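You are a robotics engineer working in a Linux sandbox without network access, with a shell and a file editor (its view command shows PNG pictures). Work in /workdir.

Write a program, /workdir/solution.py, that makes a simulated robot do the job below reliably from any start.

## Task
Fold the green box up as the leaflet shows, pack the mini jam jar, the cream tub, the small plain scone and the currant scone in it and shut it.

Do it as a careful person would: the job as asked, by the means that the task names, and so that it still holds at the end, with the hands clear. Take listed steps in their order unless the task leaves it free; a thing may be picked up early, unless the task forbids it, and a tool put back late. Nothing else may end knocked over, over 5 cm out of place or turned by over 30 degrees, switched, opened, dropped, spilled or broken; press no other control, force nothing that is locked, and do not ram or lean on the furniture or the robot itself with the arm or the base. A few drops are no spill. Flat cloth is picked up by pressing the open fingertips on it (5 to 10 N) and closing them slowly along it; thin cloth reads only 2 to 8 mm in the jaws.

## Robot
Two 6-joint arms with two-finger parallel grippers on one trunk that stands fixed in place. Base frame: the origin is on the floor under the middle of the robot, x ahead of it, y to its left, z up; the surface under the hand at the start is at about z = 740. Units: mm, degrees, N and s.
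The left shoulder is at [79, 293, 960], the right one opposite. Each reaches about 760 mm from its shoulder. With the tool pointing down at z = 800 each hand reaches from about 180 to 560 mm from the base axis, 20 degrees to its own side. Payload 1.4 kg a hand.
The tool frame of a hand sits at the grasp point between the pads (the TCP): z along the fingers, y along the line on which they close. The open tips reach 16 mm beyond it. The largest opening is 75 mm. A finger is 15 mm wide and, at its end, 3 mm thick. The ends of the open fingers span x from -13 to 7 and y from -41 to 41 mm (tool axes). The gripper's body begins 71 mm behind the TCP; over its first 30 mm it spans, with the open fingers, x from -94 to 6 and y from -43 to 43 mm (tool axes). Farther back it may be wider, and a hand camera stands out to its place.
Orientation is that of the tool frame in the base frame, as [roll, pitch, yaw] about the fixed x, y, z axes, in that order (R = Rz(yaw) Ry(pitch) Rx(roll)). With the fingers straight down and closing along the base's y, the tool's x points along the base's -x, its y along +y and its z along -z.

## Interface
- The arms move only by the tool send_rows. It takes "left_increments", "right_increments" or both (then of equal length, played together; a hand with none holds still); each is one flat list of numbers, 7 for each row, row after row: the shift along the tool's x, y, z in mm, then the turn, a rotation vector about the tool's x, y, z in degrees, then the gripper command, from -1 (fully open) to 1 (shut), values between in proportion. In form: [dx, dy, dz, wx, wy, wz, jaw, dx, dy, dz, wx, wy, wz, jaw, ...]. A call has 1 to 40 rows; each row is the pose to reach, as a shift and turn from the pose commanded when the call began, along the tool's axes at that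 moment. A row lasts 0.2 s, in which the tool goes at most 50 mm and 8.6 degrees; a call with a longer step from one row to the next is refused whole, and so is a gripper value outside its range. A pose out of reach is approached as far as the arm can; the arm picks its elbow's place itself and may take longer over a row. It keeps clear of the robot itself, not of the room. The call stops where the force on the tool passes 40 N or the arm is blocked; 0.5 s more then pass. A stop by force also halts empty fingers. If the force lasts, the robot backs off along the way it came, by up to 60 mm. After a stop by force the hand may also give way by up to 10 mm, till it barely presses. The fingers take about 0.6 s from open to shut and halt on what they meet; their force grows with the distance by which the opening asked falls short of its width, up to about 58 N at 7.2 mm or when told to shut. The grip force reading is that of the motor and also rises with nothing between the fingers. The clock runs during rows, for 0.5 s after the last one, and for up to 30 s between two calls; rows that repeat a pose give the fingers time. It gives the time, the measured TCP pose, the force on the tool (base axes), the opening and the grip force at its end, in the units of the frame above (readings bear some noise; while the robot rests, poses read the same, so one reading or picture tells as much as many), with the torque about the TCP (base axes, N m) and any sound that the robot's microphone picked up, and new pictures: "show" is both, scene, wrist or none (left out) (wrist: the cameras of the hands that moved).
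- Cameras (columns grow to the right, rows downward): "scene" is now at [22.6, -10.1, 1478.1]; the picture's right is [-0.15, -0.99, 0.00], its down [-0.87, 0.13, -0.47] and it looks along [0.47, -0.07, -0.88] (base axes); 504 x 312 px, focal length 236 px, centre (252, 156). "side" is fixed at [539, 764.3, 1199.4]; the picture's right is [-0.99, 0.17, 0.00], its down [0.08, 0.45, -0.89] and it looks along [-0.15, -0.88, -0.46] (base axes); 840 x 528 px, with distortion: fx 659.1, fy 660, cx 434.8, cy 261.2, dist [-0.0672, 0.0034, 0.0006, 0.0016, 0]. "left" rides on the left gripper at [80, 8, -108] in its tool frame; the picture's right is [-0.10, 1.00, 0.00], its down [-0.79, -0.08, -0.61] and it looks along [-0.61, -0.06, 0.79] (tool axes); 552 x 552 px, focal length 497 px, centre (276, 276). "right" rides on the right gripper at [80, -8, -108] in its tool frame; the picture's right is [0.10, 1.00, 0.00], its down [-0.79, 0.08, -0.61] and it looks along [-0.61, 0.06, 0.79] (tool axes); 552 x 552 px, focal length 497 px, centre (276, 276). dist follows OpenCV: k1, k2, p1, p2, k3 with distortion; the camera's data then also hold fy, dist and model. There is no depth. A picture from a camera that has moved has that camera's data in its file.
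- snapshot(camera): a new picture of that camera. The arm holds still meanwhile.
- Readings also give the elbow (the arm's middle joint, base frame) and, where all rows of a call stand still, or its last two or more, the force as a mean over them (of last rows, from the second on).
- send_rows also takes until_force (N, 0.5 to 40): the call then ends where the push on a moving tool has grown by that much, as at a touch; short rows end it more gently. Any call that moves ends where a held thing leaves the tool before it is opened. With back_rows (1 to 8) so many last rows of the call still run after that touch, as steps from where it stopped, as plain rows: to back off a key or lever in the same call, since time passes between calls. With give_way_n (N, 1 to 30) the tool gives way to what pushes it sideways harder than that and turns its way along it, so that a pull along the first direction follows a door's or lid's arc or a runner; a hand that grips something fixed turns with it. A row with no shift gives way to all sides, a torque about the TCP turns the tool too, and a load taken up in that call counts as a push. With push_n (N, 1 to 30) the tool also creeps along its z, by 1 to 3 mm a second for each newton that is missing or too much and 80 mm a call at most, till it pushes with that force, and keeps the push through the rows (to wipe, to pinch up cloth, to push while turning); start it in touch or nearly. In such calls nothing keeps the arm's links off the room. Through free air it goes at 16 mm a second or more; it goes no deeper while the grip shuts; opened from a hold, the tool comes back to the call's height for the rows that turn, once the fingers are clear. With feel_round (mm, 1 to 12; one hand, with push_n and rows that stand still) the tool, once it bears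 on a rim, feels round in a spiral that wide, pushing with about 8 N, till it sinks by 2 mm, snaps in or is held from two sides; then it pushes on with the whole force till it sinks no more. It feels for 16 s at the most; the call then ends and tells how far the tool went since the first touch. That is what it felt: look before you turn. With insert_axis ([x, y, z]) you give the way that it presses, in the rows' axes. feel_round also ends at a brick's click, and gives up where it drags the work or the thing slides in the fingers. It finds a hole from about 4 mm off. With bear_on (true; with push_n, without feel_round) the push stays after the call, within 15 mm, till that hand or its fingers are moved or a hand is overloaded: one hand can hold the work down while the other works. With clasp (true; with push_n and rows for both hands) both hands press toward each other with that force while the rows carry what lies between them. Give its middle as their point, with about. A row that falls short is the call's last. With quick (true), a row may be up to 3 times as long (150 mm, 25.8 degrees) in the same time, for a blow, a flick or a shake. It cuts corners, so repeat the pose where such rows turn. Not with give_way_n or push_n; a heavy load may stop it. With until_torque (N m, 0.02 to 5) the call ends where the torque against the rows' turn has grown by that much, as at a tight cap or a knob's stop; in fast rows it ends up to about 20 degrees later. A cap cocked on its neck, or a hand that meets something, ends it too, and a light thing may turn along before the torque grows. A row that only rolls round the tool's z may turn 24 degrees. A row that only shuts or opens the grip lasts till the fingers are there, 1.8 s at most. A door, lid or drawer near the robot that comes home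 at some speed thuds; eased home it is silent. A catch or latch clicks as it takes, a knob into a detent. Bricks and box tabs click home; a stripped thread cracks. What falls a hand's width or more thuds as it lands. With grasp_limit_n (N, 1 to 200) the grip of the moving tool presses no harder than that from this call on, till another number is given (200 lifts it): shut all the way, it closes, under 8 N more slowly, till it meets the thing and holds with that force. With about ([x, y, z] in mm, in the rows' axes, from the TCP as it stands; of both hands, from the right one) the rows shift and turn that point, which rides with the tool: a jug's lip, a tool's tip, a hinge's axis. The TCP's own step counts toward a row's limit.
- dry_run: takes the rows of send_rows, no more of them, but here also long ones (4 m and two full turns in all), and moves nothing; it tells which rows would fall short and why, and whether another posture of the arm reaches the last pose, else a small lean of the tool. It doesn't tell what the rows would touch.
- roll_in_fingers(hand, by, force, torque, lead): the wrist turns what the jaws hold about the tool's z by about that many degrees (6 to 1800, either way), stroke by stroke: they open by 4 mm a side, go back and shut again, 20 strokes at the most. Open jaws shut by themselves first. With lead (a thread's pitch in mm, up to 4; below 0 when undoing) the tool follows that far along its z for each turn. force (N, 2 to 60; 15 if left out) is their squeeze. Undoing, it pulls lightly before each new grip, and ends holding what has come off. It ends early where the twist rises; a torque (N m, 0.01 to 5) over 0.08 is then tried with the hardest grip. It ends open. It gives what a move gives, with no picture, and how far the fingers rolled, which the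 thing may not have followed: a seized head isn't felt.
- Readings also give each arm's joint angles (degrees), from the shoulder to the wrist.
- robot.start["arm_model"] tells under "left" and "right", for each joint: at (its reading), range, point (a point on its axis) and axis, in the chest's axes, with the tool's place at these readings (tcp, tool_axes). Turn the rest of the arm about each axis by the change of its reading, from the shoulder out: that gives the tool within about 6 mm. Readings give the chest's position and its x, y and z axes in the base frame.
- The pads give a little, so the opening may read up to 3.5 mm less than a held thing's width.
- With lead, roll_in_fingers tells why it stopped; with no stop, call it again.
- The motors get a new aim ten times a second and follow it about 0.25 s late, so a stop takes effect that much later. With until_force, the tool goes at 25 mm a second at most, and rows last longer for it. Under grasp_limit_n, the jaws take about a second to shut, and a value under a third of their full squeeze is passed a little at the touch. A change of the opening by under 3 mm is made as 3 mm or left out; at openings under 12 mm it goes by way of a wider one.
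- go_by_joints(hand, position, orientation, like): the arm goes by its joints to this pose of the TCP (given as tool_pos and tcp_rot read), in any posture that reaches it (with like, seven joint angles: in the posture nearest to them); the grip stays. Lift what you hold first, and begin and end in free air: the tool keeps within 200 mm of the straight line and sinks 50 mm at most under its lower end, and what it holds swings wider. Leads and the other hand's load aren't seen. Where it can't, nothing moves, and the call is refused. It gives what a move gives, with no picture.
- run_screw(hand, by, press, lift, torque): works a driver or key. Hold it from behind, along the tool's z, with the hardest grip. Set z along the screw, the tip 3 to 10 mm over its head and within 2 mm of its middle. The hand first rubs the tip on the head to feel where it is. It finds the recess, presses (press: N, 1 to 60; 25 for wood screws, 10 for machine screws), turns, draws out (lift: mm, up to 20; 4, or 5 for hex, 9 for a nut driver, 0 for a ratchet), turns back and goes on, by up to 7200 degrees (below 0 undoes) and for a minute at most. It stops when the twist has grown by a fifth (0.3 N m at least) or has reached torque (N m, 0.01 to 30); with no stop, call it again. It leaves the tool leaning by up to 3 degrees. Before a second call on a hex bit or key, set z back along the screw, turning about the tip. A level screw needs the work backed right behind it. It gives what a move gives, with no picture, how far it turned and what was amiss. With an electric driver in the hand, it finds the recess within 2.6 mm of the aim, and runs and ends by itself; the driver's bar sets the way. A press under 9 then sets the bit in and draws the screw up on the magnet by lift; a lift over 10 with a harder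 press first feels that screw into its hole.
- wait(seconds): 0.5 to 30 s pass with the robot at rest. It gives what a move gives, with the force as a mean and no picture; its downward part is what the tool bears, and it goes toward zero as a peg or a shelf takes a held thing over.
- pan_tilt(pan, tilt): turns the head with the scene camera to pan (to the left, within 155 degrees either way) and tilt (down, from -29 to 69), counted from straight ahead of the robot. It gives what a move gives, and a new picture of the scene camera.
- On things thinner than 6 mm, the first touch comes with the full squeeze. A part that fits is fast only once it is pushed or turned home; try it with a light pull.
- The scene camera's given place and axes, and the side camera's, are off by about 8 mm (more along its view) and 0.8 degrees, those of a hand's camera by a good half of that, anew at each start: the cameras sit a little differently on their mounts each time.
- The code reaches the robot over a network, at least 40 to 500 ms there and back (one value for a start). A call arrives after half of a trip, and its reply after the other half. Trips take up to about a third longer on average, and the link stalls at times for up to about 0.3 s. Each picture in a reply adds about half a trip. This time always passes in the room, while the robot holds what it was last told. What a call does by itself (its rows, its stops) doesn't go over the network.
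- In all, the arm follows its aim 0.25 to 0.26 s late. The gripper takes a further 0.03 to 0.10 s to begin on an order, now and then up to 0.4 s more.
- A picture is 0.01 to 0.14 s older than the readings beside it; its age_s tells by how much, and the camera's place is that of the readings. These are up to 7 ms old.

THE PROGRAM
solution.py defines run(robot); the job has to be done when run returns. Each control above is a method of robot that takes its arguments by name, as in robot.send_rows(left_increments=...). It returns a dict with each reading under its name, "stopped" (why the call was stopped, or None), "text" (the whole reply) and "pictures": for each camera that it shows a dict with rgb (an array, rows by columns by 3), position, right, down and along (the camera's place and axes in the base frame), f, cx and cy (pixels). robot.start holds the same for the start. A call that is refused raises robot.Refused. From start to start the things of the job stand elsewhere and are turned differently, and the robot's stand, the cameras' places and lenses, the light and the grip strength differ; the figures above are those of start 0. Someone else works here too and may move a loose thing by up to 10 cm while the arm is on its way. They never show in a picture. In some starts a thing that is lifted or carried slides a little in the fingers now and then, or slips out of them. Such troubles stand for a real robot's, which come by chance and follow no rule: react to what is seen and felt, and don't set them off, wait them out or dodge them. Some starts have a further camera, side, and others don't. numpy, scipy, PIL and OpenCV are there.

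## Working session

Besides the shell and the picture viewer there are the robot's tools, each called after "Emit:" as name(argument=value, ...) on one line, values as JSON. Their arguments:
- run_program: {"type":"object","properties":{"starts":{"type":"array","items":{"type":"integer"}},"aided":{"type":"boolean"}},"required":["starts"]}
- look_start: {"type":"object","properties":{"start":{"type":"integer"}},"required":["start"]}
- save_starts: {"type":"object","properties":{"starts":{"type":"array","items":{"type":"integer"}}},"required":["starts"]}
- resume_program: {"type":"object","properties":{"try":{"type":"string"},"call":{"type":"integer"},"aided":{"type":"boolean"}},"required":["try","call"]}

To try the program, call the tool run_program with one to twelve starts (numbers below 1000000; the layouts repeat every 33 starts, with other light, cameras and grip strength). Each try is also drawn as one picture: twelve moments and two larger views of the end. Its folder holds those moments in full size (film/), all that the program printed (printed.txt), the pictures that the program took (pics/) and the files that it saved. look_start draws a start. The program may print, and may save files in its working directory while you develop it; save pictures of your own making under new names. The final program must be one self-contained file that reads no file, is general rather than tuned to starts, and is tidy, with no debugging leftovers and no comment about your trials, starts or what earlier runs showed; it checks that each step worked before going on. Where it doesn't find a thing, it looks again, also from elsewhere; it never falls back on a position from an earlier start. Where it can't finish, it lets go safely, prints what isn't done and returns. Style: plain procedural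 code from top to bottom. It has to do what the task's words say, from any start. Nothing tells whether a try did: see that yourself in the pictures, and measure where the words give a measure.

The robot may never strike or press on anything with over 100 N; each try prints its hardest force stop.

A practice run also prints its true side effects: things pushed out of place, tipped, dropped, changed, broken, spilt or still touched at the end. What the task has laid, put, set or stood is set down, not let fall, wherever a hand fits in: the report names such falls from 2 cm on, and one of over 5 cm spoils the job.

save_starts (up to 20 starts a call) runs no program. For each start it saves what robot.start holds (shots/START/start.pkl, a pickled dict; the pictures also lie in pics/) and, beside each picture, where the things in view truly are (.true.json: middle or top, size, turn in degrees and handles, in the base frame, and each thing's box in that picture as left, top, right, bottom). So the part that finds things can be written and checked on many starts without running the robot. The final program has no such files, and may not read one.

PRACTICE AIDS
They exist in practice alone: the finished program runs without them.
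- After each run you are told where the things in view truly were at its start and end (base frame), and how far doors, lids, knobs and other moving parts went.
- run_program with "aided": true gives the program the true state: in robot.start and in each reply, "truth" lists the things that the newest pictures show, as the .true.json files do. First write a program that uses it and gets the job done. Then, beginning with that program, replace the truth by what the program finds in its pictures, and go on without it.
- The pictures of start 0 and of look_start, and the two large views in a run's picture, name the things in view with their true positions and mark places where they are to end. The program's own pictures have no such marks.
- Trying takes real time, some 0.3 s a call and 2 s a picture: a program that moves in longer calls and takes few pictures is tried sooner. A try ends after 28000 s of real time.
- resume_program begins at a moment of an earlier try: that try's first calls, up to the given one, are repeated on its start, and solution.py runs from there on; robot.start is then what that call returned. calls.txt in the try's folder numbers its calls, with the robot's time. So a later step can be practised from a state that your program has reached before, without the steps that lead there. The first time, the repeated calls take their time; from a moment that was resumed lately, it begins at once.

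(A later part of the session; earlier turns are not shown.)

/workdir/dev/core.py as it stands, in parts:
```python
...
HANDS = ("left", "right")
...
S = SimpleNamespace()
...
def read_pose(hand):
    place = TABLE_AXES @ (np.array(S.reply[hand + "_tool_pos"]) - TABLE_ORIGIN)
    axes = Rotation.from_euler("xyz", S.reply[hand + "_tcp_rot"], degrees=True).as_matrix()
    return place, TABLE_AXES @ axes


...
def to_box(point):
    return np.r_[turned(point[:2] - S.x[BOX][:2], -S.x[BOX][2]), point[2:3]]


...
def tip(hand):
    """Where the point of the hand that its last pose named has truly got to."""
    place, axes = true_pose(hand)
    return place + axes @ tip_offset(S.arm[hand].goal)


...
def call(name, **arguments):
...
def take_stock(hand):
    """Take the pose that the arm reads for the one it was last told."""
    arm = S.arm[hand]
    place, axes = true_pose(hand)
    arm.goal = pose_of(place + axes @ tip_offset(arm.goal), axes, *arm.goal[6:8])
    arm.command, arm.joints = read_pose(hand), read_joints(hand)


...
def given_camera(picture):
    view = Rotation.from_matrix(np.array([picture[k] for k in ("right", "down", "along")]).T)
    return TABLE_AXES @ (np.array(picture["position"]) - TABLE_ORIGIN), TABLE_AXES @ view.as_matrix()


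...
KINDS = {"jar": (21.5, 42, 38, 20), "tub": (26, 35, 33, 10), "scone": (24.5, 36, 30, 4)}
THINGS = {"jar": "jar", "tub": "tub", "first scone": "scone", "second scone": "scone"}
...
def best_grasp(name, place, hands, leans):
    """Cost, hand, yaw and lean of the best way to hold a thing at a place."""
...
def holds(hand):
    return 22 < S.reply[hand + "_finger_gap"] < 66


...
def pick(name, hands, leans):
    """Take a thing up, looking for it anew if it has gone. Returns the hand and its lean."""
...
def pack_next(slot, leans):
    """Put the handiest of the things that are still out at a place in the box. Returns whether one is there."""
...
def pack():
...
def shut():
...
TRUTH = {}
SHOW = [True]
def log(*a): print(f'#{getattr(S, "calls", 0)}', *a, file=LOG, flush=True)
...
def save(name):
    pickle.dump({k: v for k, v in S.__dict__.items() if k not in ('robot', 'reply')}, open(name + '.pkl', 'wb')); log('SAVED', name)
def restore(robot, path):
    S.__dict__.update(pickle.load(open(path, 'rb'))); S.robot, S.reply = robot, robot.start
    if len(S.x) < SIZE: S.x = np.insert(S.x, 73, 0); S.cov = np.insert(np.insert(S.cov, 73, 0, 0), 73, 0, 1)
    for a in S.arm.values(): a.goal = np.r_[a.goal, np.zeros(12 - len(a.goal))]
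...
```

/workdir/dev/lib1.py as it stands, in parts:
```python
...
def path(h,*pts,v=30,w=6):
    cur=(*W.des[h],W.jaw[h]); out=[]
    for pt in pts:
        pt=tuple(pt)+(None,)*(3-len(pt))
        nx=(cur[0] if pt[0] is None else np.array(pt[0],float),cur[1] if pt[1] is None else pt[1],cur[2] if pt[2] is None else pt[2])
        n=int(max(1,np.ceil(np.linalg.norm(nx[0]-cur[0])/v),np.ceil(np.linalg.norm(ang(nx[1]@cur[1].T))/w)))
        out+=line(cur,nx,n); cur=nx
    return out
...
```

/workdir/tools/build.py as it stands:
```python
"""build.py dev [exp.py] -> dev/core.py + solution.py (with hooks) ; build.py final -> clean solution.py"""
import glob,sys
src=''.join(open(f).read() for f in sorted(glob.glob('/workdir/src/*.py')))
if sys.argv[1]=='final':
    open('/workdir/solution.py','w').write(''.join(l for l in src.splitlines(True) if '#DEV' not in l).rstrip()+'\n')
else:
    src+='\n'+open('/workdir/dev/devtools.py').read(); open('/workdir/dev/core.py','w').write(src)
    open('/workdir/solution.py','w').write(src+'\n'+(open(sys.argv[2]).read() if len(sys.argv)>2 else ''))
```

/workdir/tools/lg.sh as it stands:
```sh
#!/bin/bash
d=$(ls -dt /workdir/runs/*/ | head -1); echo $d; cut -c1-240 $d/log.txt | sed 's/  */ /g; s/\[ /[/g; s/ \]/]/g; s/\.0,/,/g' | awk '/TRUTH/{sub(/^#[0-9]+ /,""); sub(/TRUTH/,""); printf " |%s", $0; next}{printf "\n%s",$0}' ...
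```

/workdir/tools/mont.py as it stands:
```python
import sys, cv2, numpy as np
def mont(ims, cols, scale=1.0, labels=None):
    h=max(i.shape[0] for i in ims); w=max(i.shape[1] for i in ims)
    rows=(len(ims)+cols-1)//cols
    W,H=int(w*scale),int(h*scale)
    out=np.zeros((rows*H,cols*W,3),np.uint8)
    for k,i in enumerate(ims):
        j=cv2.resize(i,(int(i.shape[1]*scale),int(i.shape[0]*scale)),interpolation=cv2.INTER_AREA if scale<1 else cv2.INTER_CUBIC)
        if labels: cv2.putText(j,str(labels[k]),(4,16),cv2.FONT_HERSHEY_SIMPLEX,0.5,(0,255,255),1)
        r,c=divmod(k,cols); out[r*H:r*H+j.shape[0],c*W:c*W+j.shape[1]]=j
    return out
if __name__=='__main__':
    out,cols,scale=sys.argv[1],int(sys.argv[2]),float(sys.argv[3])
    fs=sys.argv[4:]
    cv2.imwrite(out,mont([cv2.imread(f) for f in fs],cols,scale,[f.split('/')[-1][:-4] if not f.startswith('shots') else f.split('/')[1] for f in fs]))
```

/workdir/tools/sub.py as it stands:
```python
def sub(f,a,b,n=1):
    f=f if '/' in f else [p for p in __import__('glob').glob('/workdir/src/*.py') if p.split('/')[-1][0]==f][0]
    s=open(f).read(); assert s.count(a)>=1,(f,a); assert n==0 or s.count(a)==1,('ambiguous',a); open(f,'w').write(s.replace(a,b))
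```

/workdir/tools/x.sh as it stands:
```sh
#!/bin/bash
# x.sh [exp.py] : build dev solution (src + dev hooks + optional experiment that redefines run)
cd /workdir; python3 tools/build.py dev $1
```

```bash
cd /workdir && tools/lg.sh 90; rm view/a.png; python3 tools/mont.py view/a.png 4 0.6 runs/078_start2/pics/*left.png runs/078_start2/pics/*side.png runs/078_start2/pics/*scene.png
```

```text
/workdir/runs/078_start2/
#366 close second scone [array([0. , 1.5])] [array([-196.5, 661.3])]
#366 l tip [-202.4 196.9 153.6] err [0.7 0.1 3.6] F [-0.2 3.7 1.3] gap 72.9 
#366 {'name': 'small plain scone', 'centre': [658, 192, 758.0], 'size': [49, 49, 36.0], 'yaw': 87, 'tilt': 0, 'foot_top_z': [740, 776.0]}
#367 close second scone [array([-0. , 1.3])] [array([-196.5, 661.1])]
#367 l tip [-202.4 196.9 153.6] err [0.7 0.1 3.6] F [-0.2 3.7 1.3] gap 72.9 
#367 {'name': 'small plain scone', 'centre': [658, 192, 758.0], 'size': [49, 49, 36.0], 'yaw': 87, 'tilt': 0, 'foot_top_z': [740, 776.0]}
#368 l tip [-191.5 270. 54.3] err [-0.1 -4.2 -3.7] F [-1.1 -7.4 0.7] gap 72.9 
#369 close second scone [array([-7.5, -38.5])] [array([-204. , 621.3])]
#369 l tip [-191.5 270. 54.3] err [-0.1 -4.2 -3.7] F [-1.1 -7.4 0.7] gap 72.9 
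#369 {'name': 'small plain scone', 'centre': [658, 192, 758.0], 'size': [49, 49, 36.0], 'yaw': 87, 'tilt': 0, 'foot_top_z': [740, 776.0]}
#370 close second scone [array([0.2, 5.1])] [array([-196.3, 664.8])]
#370 l tip [-191.5 270. 54.3] err [-0.1 -4.2 -3.7] F [-1.1 -7.4 0.7] gap 72.9 
#370 {'name': 'small plain scone', 'centre': [658, 192, 758.0], 'size': [49, 49, 36.0], 'yaw': 87, 'tilt': 0, 'foot_top_z': [740, 776.0]}
#371 close second scone [array([2. , 16.8])] [array([-194.5, 676.6])]
#371 l tip [-191.5 270. 54.3] err [-0.1 -4.2 -3.7] F [-1.1 -7.4 0.7] gap 72.9 
#371 {'name': 'small plain scone', 'centre': [658, 192, 758.0], 'size': [49, 49, 36.0], 'yaw': 87, 'tilt': 0, 'foot_top_z': [740, 776.0]}
```

View /workdir/view/a.png

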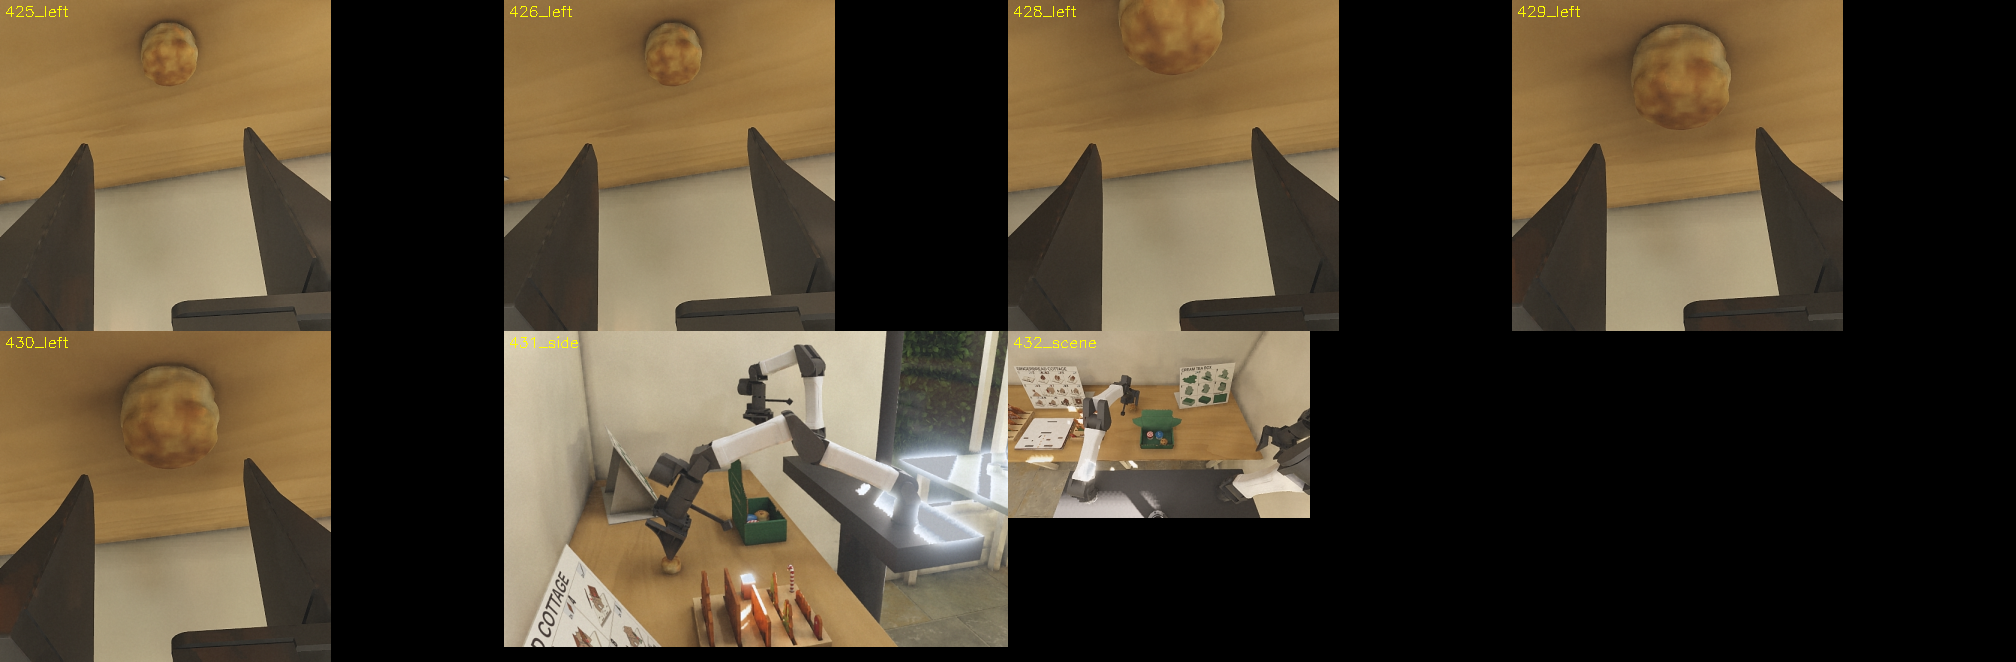

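```bash
cd /workdir; cat > /tmp/p.py <<'E'
import sys; sys.path.insert(0,'/workdir/tools')
from sub import sub
sub('c','''    for there in poses:
        (a, a_axes)''','''    for number, there in enumerate(poses, 1):
        (a, a_axes)''')
sub('c','''        for k in range(1, count + 1):
            p = here + (there - here) * k / count
''','''        slowing = number == len(poses) and length > 30 and step > 19
        for share in 1 - np.linspace(1, 0, count * (1 + slowing) + 1)[1:] ** (1 + slowing):
            p = here + (there - here) * share
''')
sub('c','''led so as to make up for the joints' friction."""''','''led so as to make up for the joints' friction.
    Fast ones slow down at the end, or the soft arm would swing."""''')
sub('d','''def take(camera, picture=None):
    """A new picture with its camera, its greenness and what hides parts of it."""
    picture = picture or call("snapshot", camera=camera)["pictures"][camera]
''','''def steady_picture(camera):
    for _ in range(6):
        picture = call("snapshot", camera=camera)["pictures"][camera]
        if camera == "scene":
            break
        place, axes = read_pose(camera)
        if np.linalg.norm(place + axes @ S.arm[camera].mount[0] - given_camera(picture)[0]) < 0.8:
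            break
        log("unsteady", np.linalg.norm(place + axes @ S.arm[camera].mount[0] - given_camera(picture)[0]))  #DEV
        call("wait", seconds=0.8)
    return picture


def take(camera, picture=None):
    """A new picture with its camera, its greenness and what hides parts of it."""
    picture = picture or steady_picture(camera)
''')
sub('h','''(((-52, 22), (42, 46)), ((15, 23), (42, 46)), ((50, -21), (24, 19, 29)), ((-19, -23), (24, 19, 29)))''',
'''(((-46, 24), BACK_LEANS), ((16, 24), BACK_LEANS), ((47, -22), FRONT_LEANS), ((-15, -22), FRONT_LEANS))''')
sub('h','''SLOTS_IN_BOX = ''','''BACK_LEANS, FRONT_LEANS = (44, 47), (19, 24, 29)
SLOTS_IN_BOX = ''')
sub('h','''    cost, name = min((best_grasp(name, S.things[name], HANDS, leans)[0], name) for name in waiting)
    held = pick(name, HANDS, leans) if cost < 20 else None
''','''    costs = {name: [best_grasp(name, S.things[name], HANDS, row)[0] for row in (leans, FRONT_LEANS)] for name in waiting}
    name = min(waiting, key=lambda n: 2 * costs[n][0] - min(costs[n][1], 15))
    held = pick(name, HANDS, leans) if costs[name][0] < 20 else None
''')
sub('f','2 * KINDS[THINGS[name]][0] + 11','2 * KINDS[THINGS[name]][0] + 10')
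E
python3 /tmp/p.py; cat > exp/e9.py <<'E'
def run(robot):
    restore(robot,'/workdir/runs/076_start2/box.pkl'); SHOW[0]=False; pack(); save('packed'); shut()
E
tools/x.sh exp/e9.py
```

```text
(no output)
```

Emit:
resume_program(try="076_start2", call=305, aided=true)

```text
start 2: the program ran to its end; ended at 1025 s after 228 calls; force stops 0; side effects: tea plain broken; picture: runs/079_start2/film.png
truly, at the start (base frame, mm): green box middle [388.0, -44.0, 742.0], turned -90.0 degrees; mini jam jar middle [568.0, -282.0, 761.0], turned -25.0 degrees; green box inside top [392.0, -44.0, 743.0], turned -90.0 degrees; cream tub middle [515.0, -431.0, 757.0], turned -10.0 degrees; small plain scone middle [658.0, 192.0, 758.0], turned 87.0 degrees; currant scone middle [363.0, 282.0, 758.0], turned 44.0 degrees; green box right front ear middle [295.0, -171.0, 742.0], turned to -0.0 degrees (shut 90.0, open 0.0); green box left front ear middle [295.0, 84.0, 742.0], turned to -0.0 degrees (shut 90.0, open 0.0); green box right outer wall middle [389.0, -180.0, 742.0], turned to 0.0 degrees (shut 90.0, open 0.0); green box right wall top middle [389.0, -216.0, 742.0], turned to -0.0 degrees (shut 90.0, open 0.0); green box right inner wall middle [389.0, -252.0, 742.0], turned to -0.0 degrees (shut 90.0, open 0.0); green box front wall middle [294.0, -44.0, 742.0], turned to -0.0 degrees (shut 90.0, open 0.0); green box left outer wall middle [388.0, 93.0, 742.0], turned to 0.0 degrees (shut 90.0, open 0.0); green box right back ear middle [482.0, -171.0, 742.0], turned to -0.0 degrees (shut 90.0, open 0.0); green box left wall top middle [388.0, 129.0, 742.0], turned to -0.0 degrees (shut 90.0, open 0.0); green box left inner wall middle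 [388.0, 165.0, 742.0], turned to -0.0 degrees (shut 90.0, open 0.0)
truly, at the end (base frame, mm): green box middle [365.0, -4.0, 741.0], turned -96.0 degrees; mini jam jar middle [388.0, -25.0, 764.0], turned -35.0 degrees; green box inside top [369.0, -4.0, 743.0], turned -96.0 degrees; cream tub middle [337.0, -49.0, 760.0], turned -1.0 degrees; small plain scone middle [394.0, 41.0, 761.0], turned 94.0 degrees; currant scone middle [343.0, 15.0, 761.0], turned 70.0 degrees; gingerbread fence middle [399.0, 468.0, 770.0], turned -90.0 degrees; red door biscuit middle [399.0, 551.0, 777.0], turned -90.0 degrees; striped candy cane middle [399.0, 384.0, 786.0], turned -90.0 degrees; flat-topped fir biscuit middle [449.0, 518.0, 785.0], turned -90.0 degrees; pointed fir biscuit middle [449.0, 422.0, 791.0], turned -90.0 degrees; gingerbread side wall middle [499.0, 501.0, 784.0], turned -90.0 degrees; gingerbread chimney middle [499.0, 387.0, 784.0], turned -90.0 degrees; slotted biscuit stand middle [499.0, 470.0, 751.0], turned -90.0 degrees; gingerbread roof panel middle [549.0, 470.0, 798.0], turned -90.0 degrees; iced cake board middle [439.0, 760.0, 749.0], turned -90.0 degrees
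truly, parts that move: green box right front ear turns from 90 (shut) to 0 (open) degrees: -0 at the start, -0 to 89.6 on the way, 89.6 at the end; green box left front ear turns from 90 (shut) to 0 (open) degrees: -0 at the start, -0 to 90 on the way, 89.6 at the end; green box right outer wall turns from 90 (shut) to 0 (open) degrees: 0 at the start, 0 to 89.6 on the way, 89.6 at the end; green box right wall top turns from 90 (shut) to 0 (open) degrees: -0 at the start, -0 to 83.1 on the way, 83.1 at the end; green box right inner wall turns from 90 (shut) to 0 (open) degrees: -0 at the start, -0 to 96.5 on the way, 96.4 at the end; green box front wall turns from 90 (shut) to 0 (open) degrees: -0 at the start, -0 to 89.7 on the way, 89.7 at the end; green box left outer wall turns from 90 (shut) to 0 (open) degrees: 0 at the start, 0 to 90.4 on the way, 89.6 at the end; green box right back ear turns from 90 (shut) to 0 (open) degrees: -0 at the start, -0 to 89.5 on the way, 89.5 at the end
```

```bash
cd /workdir && tools/lg.sh 120 | sed 's/ [lr]\(Ou\|To\|In\|FrEa\|BaEa\)=[0-9?/]*//g; s/array//g'
```

```text
/workdir/runs/079_start2/
#307 spotted {'jar': ([424., 396.]), 'tub': ([422., 519.]), 'first scone': ([-466., 303.]), 'second scone': ([-197., 659.])} []
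#308 aligned [0.8 2.2 0.2] []
#308 CMP [-2.8 386.7 0.9] d[-6.8 1.7 -0.1] Fr=88? Ba=89?
#308 grasp second scone 4.5 left -10 44
#310 close second scone [([-0.1, 2.])] [([-197. , 661.1])]
#312 close second scone [([0. , 2.6])] [([-197. , 663.7])]
#314 closed second scone l tip [-188.8 282.5 10.7] err [0.2 0. -1.3] F [-0.1 -1.6 0.7] gap 41.9 
#318 put second scone l tip [-48. 29.3 14.5] err [-2. 0.2 0.5] F [0.2 -1.5 1.8] gap 34.2 
#321 SAVED packed1
#323 spotted {'jar': ([425., 397.]), 'tub': ([422., 519.]), 'first scone': ([-467., 303.])} []
#324 aligned [-7.5 -0.8 0.] []
#324 CMP [-10.9 385. -0.2] d[-6.9 2. 0.8] Fr=88? Ba=89?
#324 grasp jar 3.3 right -20 44
#326 close jar [([3.9, 2.7])] [([428.6, 399.3])]
#328 close jar [([1.3, 8.4])] [([429.9, 407.7])]
#330 closed jar r tip [441.8 20. 9.9] err [0.7 -0.7 -2.1] F [-0.7 0.3 2.2] gap 42.3 
#334 put jar r tip [17.5 27.2 12.6] err [1.5 -1.9 -1.4] F [0.1 -2.4 1.2] gap 42.3 
#337 SAVED packed2
#339 spotted {'tub': ([422., 519.]), 'first scone': ([-467., 303.])} []
#340 aligned [1.5 6. 0.5] []
#340 CMP [-10.8 385.3 -0.2] d[-6.8 2.3 0.8] Fr=88? Ba=89?
#340 grasp tub 2.5 right -15 24
#342 unsteady 1.6650230285156227
#344 close tub [([2.4, 1.4])] [([424.5, 520.5])]
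#346 close tub [([-0.5, 0.2])] [([424. , 520.7])]
#348 closed tub r tip [435.3 137.6 12.] err [0.4 0.1 -0.] F [0.2 0.6 3.4] gap 50.8 
#352 put tub r tip [47.9 -23. 13.8] err [0.9 -1.7 -0.2] F [0.7 1. 2.4] gap 50.8 
#355 SAVED packed3
#357 spotted {'first scone': ([-467., 303.])} []
#358 aligned [0. 0.8 0.] []
#358 CMP [-7.6 382.8 1.2] d[-6.6 2.8 0.2] Fr=88? Ba=89?
#358 grasp first scone 2.6 left 54 24
#360 close first scone [([0.8, 4.3])] [([-466.1, 307.3])]
#362 close first scone [([-1.5, -1.7])] [([-467.6, 305.6])]
#364 closed first scone l tip [-459.4 -66.8 11.4] err [1.1 -0.8 -0.6] F [-0.1 -0.6 3.] gap 41.9 
#368 put first scone l tip [-16.1 -22.3 11.9] err [-1.1 -0.9 -2.1] F [-1.8 -1.5 1.1] gap 41.8 
#371 SAVED packed4
#373 aligned [-1.5 5.2 0.] []
#373 CMP [-7.4 383.1 1.3] d[-6.4 3.1 0.3] Fr=88? Ba=89?
#373 SAVED packed
#376 tuck r tip [54.7 66.8 218.5] err [-0.3 0.9 -1.] F [0.6 1.3 1.8] gap 2.0  |flat  Ba=89 Fr=89 lWi=172 Li=-1 (-0, 379, 741, 1, 0)
#386 unsteady 0.8155674532529922
#388 unsteady 0.8126992726194766
#390 unsteady 0.8449883117221503
#392 unsteady 0.8449883117221859
#394 unsteady 0.8033279674920981
#396 aligned [2.2 6. -0.2] [('left wing', 97, 99)]
#396 CMP [-5.5 383.2 1.6] d[-5.5 4.2 0.6] Fr=88? Ba=89 lWi=96
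#399 tuck l tip [-54.9 67.8 218.7] err [0. 1.3 -0.8] F [-0.8 0.4 1.7] gap 2.2  |flat  Ba=89 Fr=90 lWi=96 Li=-2 rWi=172 (-0, 378, 742, 1, 0)
#410 unsteady 0.9505816532932945
#412 unsteady 1.0048367145895192
#414 unsteady 1.0048367145894672
#416 unsteady 1.0048367145895192
#418 unsteady 1.0750758886684357
#420 unsteady 1.338838204103712
#421 aligned [-2.3 3. -1.] [('right wing', 97, 99)]
#421 CMP [-7.7 381.5 1.6] d[-7.7 3.5 0.6] Fr=88? Ba=89 Li=-1 lWi=96 rWi=99/96 |bent  lWi=96 Li=-2 rWi=96 Tu=89 (-2, 377, 752, 0, 10)
#429 unsteady 1.0402034692286137
#431 unsteady 0.9648307672107911
#433 unsteady 0.9700798573572241
#435 unsteady 0.9648307672108297
#437 unsteady 0.9700798573571738
#439 unsteady 1.0387983406381036
#440 aligned [0.8 9. 0.2] [('lid', -2, 15), ('tuck', 45, 45)]
#440 CMP [-8.2 382.1 1.3] d[-6.2 4.1 0.3] Fr=88? Ba=89? Li=10? Tu=45? lWi=96 rWi=99/96
#440 SAVED wings |(17, np.float64(51.12150843610497), 1.5)  Ba=89 Fr=90 lWi=96 Li=-1 rWi=96 Tu=47 (-2, 378, 741, 1, 0) |(24, 70, 2.2)  Ba=89 Fr=90 lWi=96 rWi=96 Tu=68 (-1, 378, 741, 1, 0) |(24, 95, 2.5)  Fr=90 lWi=96 Li=-4 rWi=96 Tu=95 (-1, 378, 741, 1, 0) |(24, 117, 3.5)  Fr=90 lWi=96 Li=-6 rWi=96 Tu=103 (-1, 378, 741, 1, 0) |(24, 117, 5)  Ba=87 Fr=90 lWi=96 Li=-8 rWi=96 Tu=104 (-1, 378, 741, 1, 0)
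#463 unsteady 1.9820992395074413
#465 unsteady 1.0114014246921883
#467 unsteady 0.9932850476701002
#469 unsteady 1.0114014246921206
#471 unsteady 0.9932850476701002
#473 unsteady 0.9932850476701558
#474 aligned [-2.2 7.5 0.5] [('lid', 0, 6), ('tuck', 57, 57)]
#474 CMP [-8.7 381.7 1.2] d[-7.7 3.7 0.2] Fr=88/90 Ba=89 Li=2/-1 Tu=56? lWi=96 rWi=99/96
#474 SAVED tuck
#477 (np.float64(7.505016657796573), 78, 1, 12) r tip [36.5 20.2 192.2] err [1.4 4.6 0.7] F [0.8 0.6 2.1] gap 48.2  | Ba=90 Fr=90 lWi=96 Li=6 rWi=96 Tu=80 (-1, 378, 741, 1, 0)
#480 (20, 92, 1, 8) r tip [36.3 4.1 177.9] err [1. 12.6 7.6] F [-0.9 3.7 4.2] gap 45.2  | Ba=91 Fr=90 lWi=96 Li=13 rWi=96 Tu=94 (-1, 378, 741, 1, 0)
#483 (30, 105, 1, 4) r tip [36.1 -1.1 166.8] err [0.7 19.8 16.7] F [0.3 0.3 5.5] gap 38.9  | Fr=90 lWi=96 Li=17 rWi=96 Tu=109 (-1, 378, 741, 1, 0)
#486 (42, 112, 1.15, 1) r tip [34.6 -5.7 151.5] err [-1. 27.1 23.] F [1.3 -0.9 8.7] gap 36.7  | Fr=90 lWi=95 Li=19 rWi=95 Tu=123 (-1, 378, 741, 1, 0)
#489 (55, 113, 1.2) r tip [32.7 -15.8 124.2] err [-2.8 27.6 18.8] F [0.6 -0.2 4.6] gap 36.4  | Fr=90 lWi=95 Li=30 rWi=95 Tu=136 (-1, 378, 741, 1, 0)
#492 (63, 112, 1.2) r tip [31.7 -19.8 110.5] err [-3.9 28.5 20.3] F [0.4 0.5 6.3] gap 39.4  | lWi=95 Li=35 rWi=95 Tu=137 (-1, 378, 741, 1, 0)
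#495 (69, 110, 1.15) r tip [30.9 -21. 101.7] err [-4.7 30.3 23.2] F [0.6 -1.3 5.2] gap 42.7  | Fr=90 lWi=95 Li=38 rWi=95 Tu=138 (-1, 378, 741, 1, 0)
#498 (73, 108, 1.15) r tip [29.7 -20.4 95.3] err [-5.9 32.5 24.7] F [0.9 -0.8 5.9] gap 46.3  | Fr=90 lWi=95 Li=38 rWi=95 Tu=135 (-1, 378, 741, 1, 0)
#501 (77, 106, 1.15) r tip [29.4 -19. 88.] err [-6.3 35. 25.5] F [1. -1.4 4.3] gap 51.5  | lWi=95 Li=36 rWi=95 Tu=130 (-1, 378, 741, 1, 0)
#504 73 r tip [34.2 17. 117.1] err [-1.4 26.3 24.6] F [2.1 3. 3.6] gap 52.7  | Fr=90 lWi=95 Li=38 rWi=95 Tu=126 (-1, 377, 741, 0, 0)
#507 80 r tip [34. 10.1 108.2] err [-1.5 22. 24.8] F [0.4 2.7 7.2] gap 75.1  | Fr=90 lWi=95 Li=49 rWi=95 Tu=88 (-1, 377, 741, 0, 0)
#510 90 r tip [34.2 8.8 105.8] err [-1.3 22.3 35.6] F [2.1 -0.9 13.2] gap 75.1  | Fr=90 lWi=95 Li=51 rWi=95 Tu=88 (-1, 377, 741, 0, 0)
#513 90 r tip [35.4 7.5 104.] err [0. 21.1 33.8] F [3.7 -3. 18.6] gap 75.1  | Fr=90 lWi=95 Li=51 rWi=95 Tu=88 (-1, 377, 741, 0, 0)
#519 unsteady 0.9526210743348311
#521 unsteady 0.9058521766339429
#523 unsteady 0.9058521766339429
#525 unsteady 1.0018774460700552
#527 unsteady 1.0018774460700552
#529 unsteady 1.0111007290264047
#530 aligned [1.5 -16.5 -5.] [('lid', 90, 90)]
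#530 CMP [-4.5 368.5 -5.] d[-8.5 3.5 1.] Fr=88/90 Ba=89 Li=90/29 Tu=90/82 lWi=96 rWi=99/95
#533 aligned [0. 3.8 2.8] [('lid', 90, 90)]
#533 CMP [-4. 369.1 -4.7] d[-8. 4.1 1.3] Fr=88? Ba=89? Li=90? Tu=90? lWi=96? rWi=99?
```

```bash
cd /workdir && ls runs/079_start2/pics/*png | tail -14 | tr '\n' ' '; rm view/a.png; python3 tools/mont.py view/a.png 3 0.8 $(ls runs/079_start2/pics/*png | tail -3) $(ls runs/079_start2/pics/*left.png | head -2) $(ls runs/079_start2/pics/*scene.png | sed -n 9p)
```

```text
runs/079_start2/pics/565_scene.png runs/079_start2/pics/566_right.png runs/079_start2/pics/568_scene.png runs/079_start2/pics/569_right.png runs/079_start2/pics/571_scene.png runs/079_start2/pics/572_right.png runs/079_start2/pics/575_scene.png runs/079_start2/pics/576_right.png runs/079_start2/pics/578_right.png runs/079_start2/pics/580_right.png runs/079_start2/pics/582_right.png runs/079_start2/pics/584_right.png runs/079_start2/pics/586_right.png runs/079_start2/pics/590_scene.png 
```

View /workdir/view/a.png

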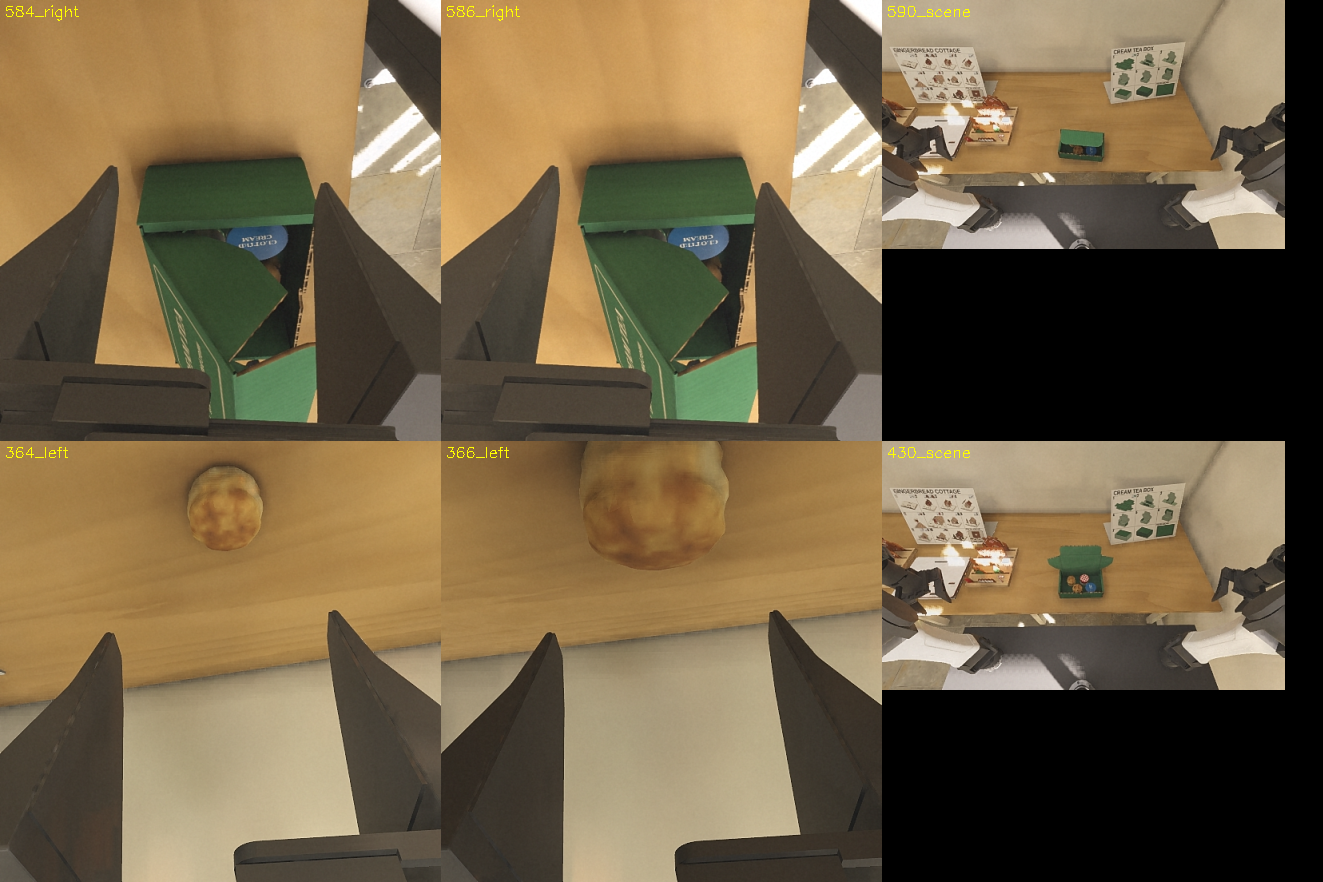

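```bash
cd /workdir && cat > exp/e9.py <<'E'
def run(robot):
    restore(robot,'/workdir/runs/076_start2/box.pkl'); SHOW[0]=False
    global move_both
    old=move_both
    def move_both(paths,**k):
        ok=True
        for h,ps in paths.items():
            if len(paths)>1 or not holds(h): return old(paths,**k)
            for p in ps:
                ok=old({h:[p]},**k) and ok; call('snapshot',camera=h); t=TRUTH.get('small plain scone')
                log('G',to_box(tip(h)),S.reply[h+'_finger_gap'],S.reply[h+'_grasp_force'],t and (np.array([-t['centre'][1],t['centre'][0],t['centre'][2]-740])-tip(h),t['tilt'],t['size']))
        return ok
    S.packed=[]; pack_next(*SLOTS_IN_BOX[0])
E
sed -i 's/< 0.8:/< 1.8:/' src/d_see.py; tools/x.sh exp/e9.py
```

```text
(no output)
```

Emit:
resume_program(try="076_start2", call=305, aided=true)

```text
start 2: the program ran to its end; ended at 678 s after 49 calls; force stops 0; side effects: none; picture: runs/080_start2/film.png
truly, at the start (base frame, mm): green box middle [388.0, -44.0, 742.0], turned -90.0 degrees; mini jam jar middle [568.0, -282.0, 761.0], turned -25.0 degrees; green box inside top [392.0, -44.0, 743.0], turned -90.0 degrees; cream tub middle [515.0, -431.0, 757.0], turned -10.0 degrees; small plain scone middle [658.0, 192.0, 758.0], turned 87.0 degrees; currant scone middle [363.0, 282.0, 758.0], turned 44.0 degrees; green box right front ear middle [295.0, -171.0, 742.0], turned to -0.0 degrees (shut 90.0, open 0.0); green box left front ear middle [295.0, 84.0, 742.0], turned to -0.0 degrees (shut 90.0, open 0.0); green box right outer wall middle [389.0, -180.0, 742.0], turned to 0.0 degrees (shut 90.0, open 0.0); green box right wall top middle [389.0, -216.0, 742.0], turned to -0.0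 degrees (shut 90.0, open 0.0); green box right inner wall middle [389.0, -252.0, 742.0], turned to -0.0 degrees (shut 90.0, open 0.0); green box front wall middle [294.0, -44.0, 742.0], turned to -0.0 degrees (shut 90.0, open 0.0); green box left outer wall middle [388.0, 93.0, 742.0], turned to 0.0 degrees (shut 90.0, open 0.0); green box right back ear middle [482.0, -171.0, 742.0], turned to -0.0 degrees (shut 90.0, open 0.0); green box left wall top middle [388.0, 129.0, 742.0], turned to -0.0 degrees (shut 90.0, open 0.0); green box left inner wall middle [388.0, 165.0, 742.0], turned to -0.0 degrees (shut 90.0, open 0.0)
truly, at the end (base frame, mm): green box middle [382.0, 3.0, 741.0], turned -91.0 degrees; mini jam jar middle [395.0, -437.0, 761.0], turned -49.0 degrees; green box inside top [386.0, 3.0, 743.0], turned -91.0 degrees; cream tub middle [515.0, -431.0, 757.0], turned -10.0 degrees; small plain scone middle [405.0, 49.0, 761.0], turned 96.0 degrees; currant scone middle [298.0, 464.0, 758.0], turned 128.0 degrees; green box left lid wing middle [448.0, 118.0, 868.0], turned to 0.5 degrees (shut 90.0, open 0.0); green box left wall top middle [384.0, 103.0, 808.0], turned to 81.7 degrees (shut 90.0, open 0.0); green box left outer wall middle [384.0, 107.0, 775.0], turned to 89.6 degrees (shut 90.0, open 0.0); green box left inner wall middle [384.0, 99.0, 776.0], turned to 97.6 degrees (shut 90.0, open 0.0); striped candy cane middle [399.0, 384.0, 786.0], turned -90.0 degrees; gingerbread chimney middle [499.0, 387.0, 784.0], turned -90.0 degrees; pointed fir biscuit middle [449.0, 422.0, 791.0], turned -90.0 degrees; green box lid middle [445.0, 2.0, 867.0], turned to -0.2 degrees (shut 90.0, open 0.0); green box tuck flap middle [447.0, 2.0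, 957.0], turned to 0.1 degrees (shut 90.0, open 0.0); green box front wall middle [320.0, 4.0, 774.0], turned to 89.1 degrees (shut 90.0, open 0.0)
truly, parts that move: green box right front ear turns from 90 (shut) to 0 (open) degrees: -0 at the start, -0 to 89.5 on the way, 89.5 at the end; green box left front ear turns from 90 (shut) to 0 (open) degrees: -0 at the start, -0 to 89.5 on the way, 89.5 at the end; green box right outer wall turns from 90 (shut) to 0 (open) degrees: 0 at the start, 0 to 89.6 on the way, 89.6 at the end; green box right wall top turns from 90 (shut) to 0 (open) degrees: -0 at the start, -0 to 82.8 on the way, 82.8 at the end; green box right inner wall turns from 90 (shut) to 0 (open) degrees: -0 at the start, -0 to 96.5 on the way, 96.5 at the end; green box front wall turns from 90 (shut) to 0 (open) degrees: -0 at the start, -0 to 89.1 on the way, 89.1 at the end; green box left outer wall turns from 90 (shut) to 0 (open) degrees: 0 at the start, 0 to 89.6 on the way, 89.6 at the end; green box right back ear turns from 90 (shut) to 0 (open) degrees: -0 at the start, -0 to -0 on the way, -0 at the end
```

```bash
cd /workdir && tools/lg.sh 120 | sed 's/ [lr]\(Ou\|To\|In\|FrEa\|BaEa\)=[0-9?/]*//g; s/array//g'; ls runs/079_start2; grep -i -n "broke\|dent\|slid" runs/079_start2/*.txt | head
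```

```text
/workdir/runs/080_start2/
#307 spotted {'jar': ([425., 396.]), 'tub': ([422., 519.]), 'first scone': ([-466., 304.]), 'second scone': ([-197., 659.])} []
#308 aligned [0.8 2.2 0.2] []
#308 CMP [-2.8 386.7 0.9] d[-6.8 1.7 -0.1] Fr=88? Ba=89?
#308 grasp second scone 4.5 left -10 44
#310 close second scone [([-0. , 1.8])] [([-197., 661.])]
#312 close second scone [([-0.2, 2.1])] [([-197.2, 663.1])]
#314 closed second scone l tip [-188.7 283.3 12.2] err [0.3 1.1 0.2] F [-0.7 -3.1 1.6] gap 41.9 
#316 G [-187.7 282.7 53.4] 41.9 3.1 (([4.8, -9.5, 5.6]), 1, [49, 49, 36.0])
#318 G [-188. 281.1 57.2] 41.9 2.9 (([5.1, -9.8, 6.8]), 1, [49, 49, 36.0])
#320 G [-200.7 205.8 60.3] 41.9 3.0 (([4.6, -9.4, 5.7]), 1, [49, 49, 36.0])
#322 G [-212.4 129.2 63.3] 41.9 2.8 (([5.2, -9.6, 6.7]), 1, [49, 49, 36.0])
#324 G [-224.8 53.9 64.1] 41.9 2.8 (([4.3, -9.1, 5.9]), 0, [49, 49, 36.0])
#326 G [-234.5 -20. 65.8] 41.9 3.3 (([4.9, -8.1, 5.2]), 0, [49, 49, 36.0])
#328 G [-234.5 -20. 65.7] 41.9 3.7 (([4.9, -8.1, 5.3]), 0, [49, 49, 36.0])
#330 G [-234.8 -20.2 97.3] 41.9 3.3 (([4.2, -7.9, 5.7]), 0, [49, 49, 36.0])
#332 G [-46.2 -0.8 95.2] 41.9 3.1 (([6. , -9.2, 5.8]), 1, [49, 49, 36.0])
#334 G [-46.6 28.7 56.6] 41.9 3.0 (([5.8, -8.7, 6.4]), 1, [49, 49, 36.0])
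#336 G [-46. 28.9 14.2] 41.9 2.5 (([6.2, -8.9, 6.8]), 0, [49, 49, 36.0])
#336 put second scone l tip [-46. 28.9 14.2] err [0. -0.2 0.2] F [-0.6 0.1 2.] gap 41.9 
#338 G [-46.3 29.1 14.2] 58.9 0.0 (([1.5, -10.1, 6.8]), 0, [49, 49, 36.0])
#340 G [-46.3 29. 14.1] 58.9 0.1 (([1.5, -10. , 6.9]), 0, [49, 49, 36.0])
#342 G [-46.3 29. 13.9] 58.9 0.1 (([1.5, -10. , 7.1]), 0, [49, 49, 36.0])
#344 G [-46.3 29. 13.9] 58.9 0.2 (([1.5, -10. , 7.1]), 0, [49, 49, 36.0])
#346 G [-46.3 28.9 13.8] 58.9 0.0 (([1.5, -9.9, 7.2]), 0, [49, 49, 36.0])
#348 G [-46.3 28.9 13.7] 58.9 0.1 (([1.5, -9.9, 7.3]), 0, [49, 49, 36.0])
#350 G [-45.2 29.4 59.] 58.9 0.1 (([-0.6, -10.4, -38.]), 0, [49, 49, 36.0])
#352 G [-45.9 0.8 97.3] 58.9 0.1 (([-0.3, 18.2, -76.3]), 0, [49, 49, 36.0])
#354 G [-235.2 -20. 140.5] 74.9 0.0 (([188.7, 41.9, -119.5]), 0, [49, 49, 36.0])
calls.txt
film
film.png
log.txt
moves.txt
packed.pkl
packed1.pkl
packed2.pkl
packed3.pkl
packed4.pkl
pics
printed.txt
solution.py
tuck.pkl
wings.pkl
```

```bash
cd /workdir && cat > exp/e9.py <<'E'
def run(robot):
    restore(robot,'/workdir/runs/076_start2/box.pkl'); SHOW[0]=False; h='left'; S.arm[h].goal[7]=0; take_stock(h)
    call('snapshot',camera=h); t=TRUTH.get('small plain scone')
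    log('G',to_box(tip(h)),S.reply[h+'_finger_gap'],S.reply[h+'_grasp_force'],t and (np.array([-t['centre'][1],t['centre'][0],t['centre'][2]-740])-tip(h),t['tilt'],t['size']))
E
tools/x.sh exp/e9.py
```

```text
(no output)
```

Emit:
resume_program(try="079_start2", call=317, aided=true)

```text
start 2: the program ran to its end; ended at 639 s after 1 calls; force stops 0; side effects: tea plain is still touched; picture: runs/081_start2/film.png
truly, at the start (base frame, mm): green box middle [388.0, -44.0, 742.0], turned -90.0 degrees; mini jam jar middle [568.0, -282.0, 761.0], turned -25.0 degrees; green box inside top [392.0, -44.0, 743.0], turned -90.0 degrees; cream tub middle [515.0, -431.0, 757.0], turned -10.0 degrees; small plain scone middle [658.0, 192.0, 758.0], turned 87.0 degrees; currant scone middle [363.0, 282.0, 758.0], turned 44.0 degrees; green box right front ear middle [295.0, -171.0, 742.0], turned to -0.0 degrees (shut 90.0, open 0.0); green box left front ear middle [295.0, 84.0, 742.0], turned to -0.0 degrees (shut 90.0, open 0.0); green box right outer wall middle [389.0, -180.0, 742.0], turned to 0.0 degrees (shut 90.0, open 0.0); green box right wall top middle [389.0, -216.0, 742.0], turned to -0.0 degrees (shut 90.0, open 0.0); green box right inner wall middle [389.0, -252.0, 742.0], turned to -0.0 degrees (shut 90.0, open 0.0); green box front wall middle [294.0, -44.0, 742.0], turned to -0.0 degrees (shut 90.0, open 0.0); green box left outer wall middle [388.0, 93.0, 742.0], turned to 0.0 degrees (shut 90.0, open 0.0); green box right back ear middle [482.0, -171.0, 742.0], turned to -0.0 degrees (shut 90.0, open 0.0); green box left wall top middle [388.0, 129.0, 742.0], turned to -0.0 degrees (shut 90.0, open 0.0); green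 box left inner wall middle [388.0, 165.0, 742.0], turned to -0.0 degrees (shut 90.0, open 0.0)
truly, at the end (base frame, mm): green box middle [385.0, -4.0, 741.0], turned -89.0 degrees; mini jam jar middle [395.0, -437.0, 761.0], turned -49.0 degrees; green box inside top [389.0, -4.0, 743.0], turned -89.0 degrees; cream tub middle [515.0, -431.0, 757.0], turned -10.0 degrees; small plain scone middle [377.0, 44.0, 844.0], turned 97.0 degrees; currant scone middle [298.0, 464.0, 758.0], turned 128.0 degrees; green box left wall top middle [383.0, 96.0, 808.0], turned to 81.7 degrees (shut 90.0, open 0.0); green box left inner wall middle [383.0, 92.0, 776.0], turned to 97.7 degrees (shut 90.0, open 0.0); green box lid middle [449.0, -3.0, 867.0], turned to -0.2 degrees (shut 90.0, open 0.0); green box left outer wall middle [383.0, 99.0, 775.0], turned to 89.6 degrees (shut 90.0, open 0.0); green box left lid wing middle [447.0, 113.0, 868.0], turned to 0.5 degrees (shut 90.0, open 0.0); green box front wall middle [322.0, -5.0, 774.0], turned to 88.9 degrees (shut 90.0, open 0.0); green box back wall middle [447.0, -3.0, 775.0], turned to 88.9 degrees (shut 90.0, open 0.0); green box tuck flap middle [451.0, -3.0, 957.0], turned to 0.1 degrees (shut 90.0, open 0.0); green box right wall top middle [386.0, -104.0, 808.0], turned to 82.8 degrees (shut 90.0, open 0.0); green box right inner wall middle [386.0, -101.0, 776.0], turned to 96.5 degrees (shut 90.0, open 0.0)
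truly, parts that move: green box right front ear turns from 90 (shut) to 0 (open) degrees: -0 at the start, -0 to 89.5 on the way, 89.5 at the end; green box left front ear turns from 90 (shut) to 0 (open) degrees: -0 at the start, -0 to 89.5 on the way, 89.5 at the end; green box right outer wall turns from 90 (shut) to 0 (open) degrees: 0 at the start, 0 to 89.6 on the way, 89.6 at the end; green box right wall top turns from 90 (shut) to 0 (open) degrees: -0 at the start, -0 to 82.8 on the way, 82.8 at the end; green box right inner wall turns from 90 (shut) to 0 (open) degrees: -0 at the start, -0 to 96.5 on the way, 96.5 at the end; green box front wall turns from 90 (shut) to 0 (open) degrees: -0 at the start, -0 to 88.9 on the way, 88.9 at the end; green box left outer wall turns from 90 (shut) to 0 (open) degrees: 0 at the start, 0 to 89.6 on the way, 89.6 at the end; green box right back ear turns from 90 (shut) to 0 (open) degrees: -0 at the start, -0 to -0 on the way, -0 at the end
```

```bash
cd /workdir && tools/lg.sh 120 | sed 's/array//g'; rm view/a.png; python3 tools/mont.py view/a.png 3 0.7 runs/081_start2/pics/*left.png $(ls runs/080_start2/pics/*left.png | sed -n 11p)
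```

```text
/workdir/runs/081_start2/
#306 G [-44. -2.9 96.6] 41.9 3.3 (([3.6, -6.8, 7.4]), 0, [49, 49, 36.0])
```

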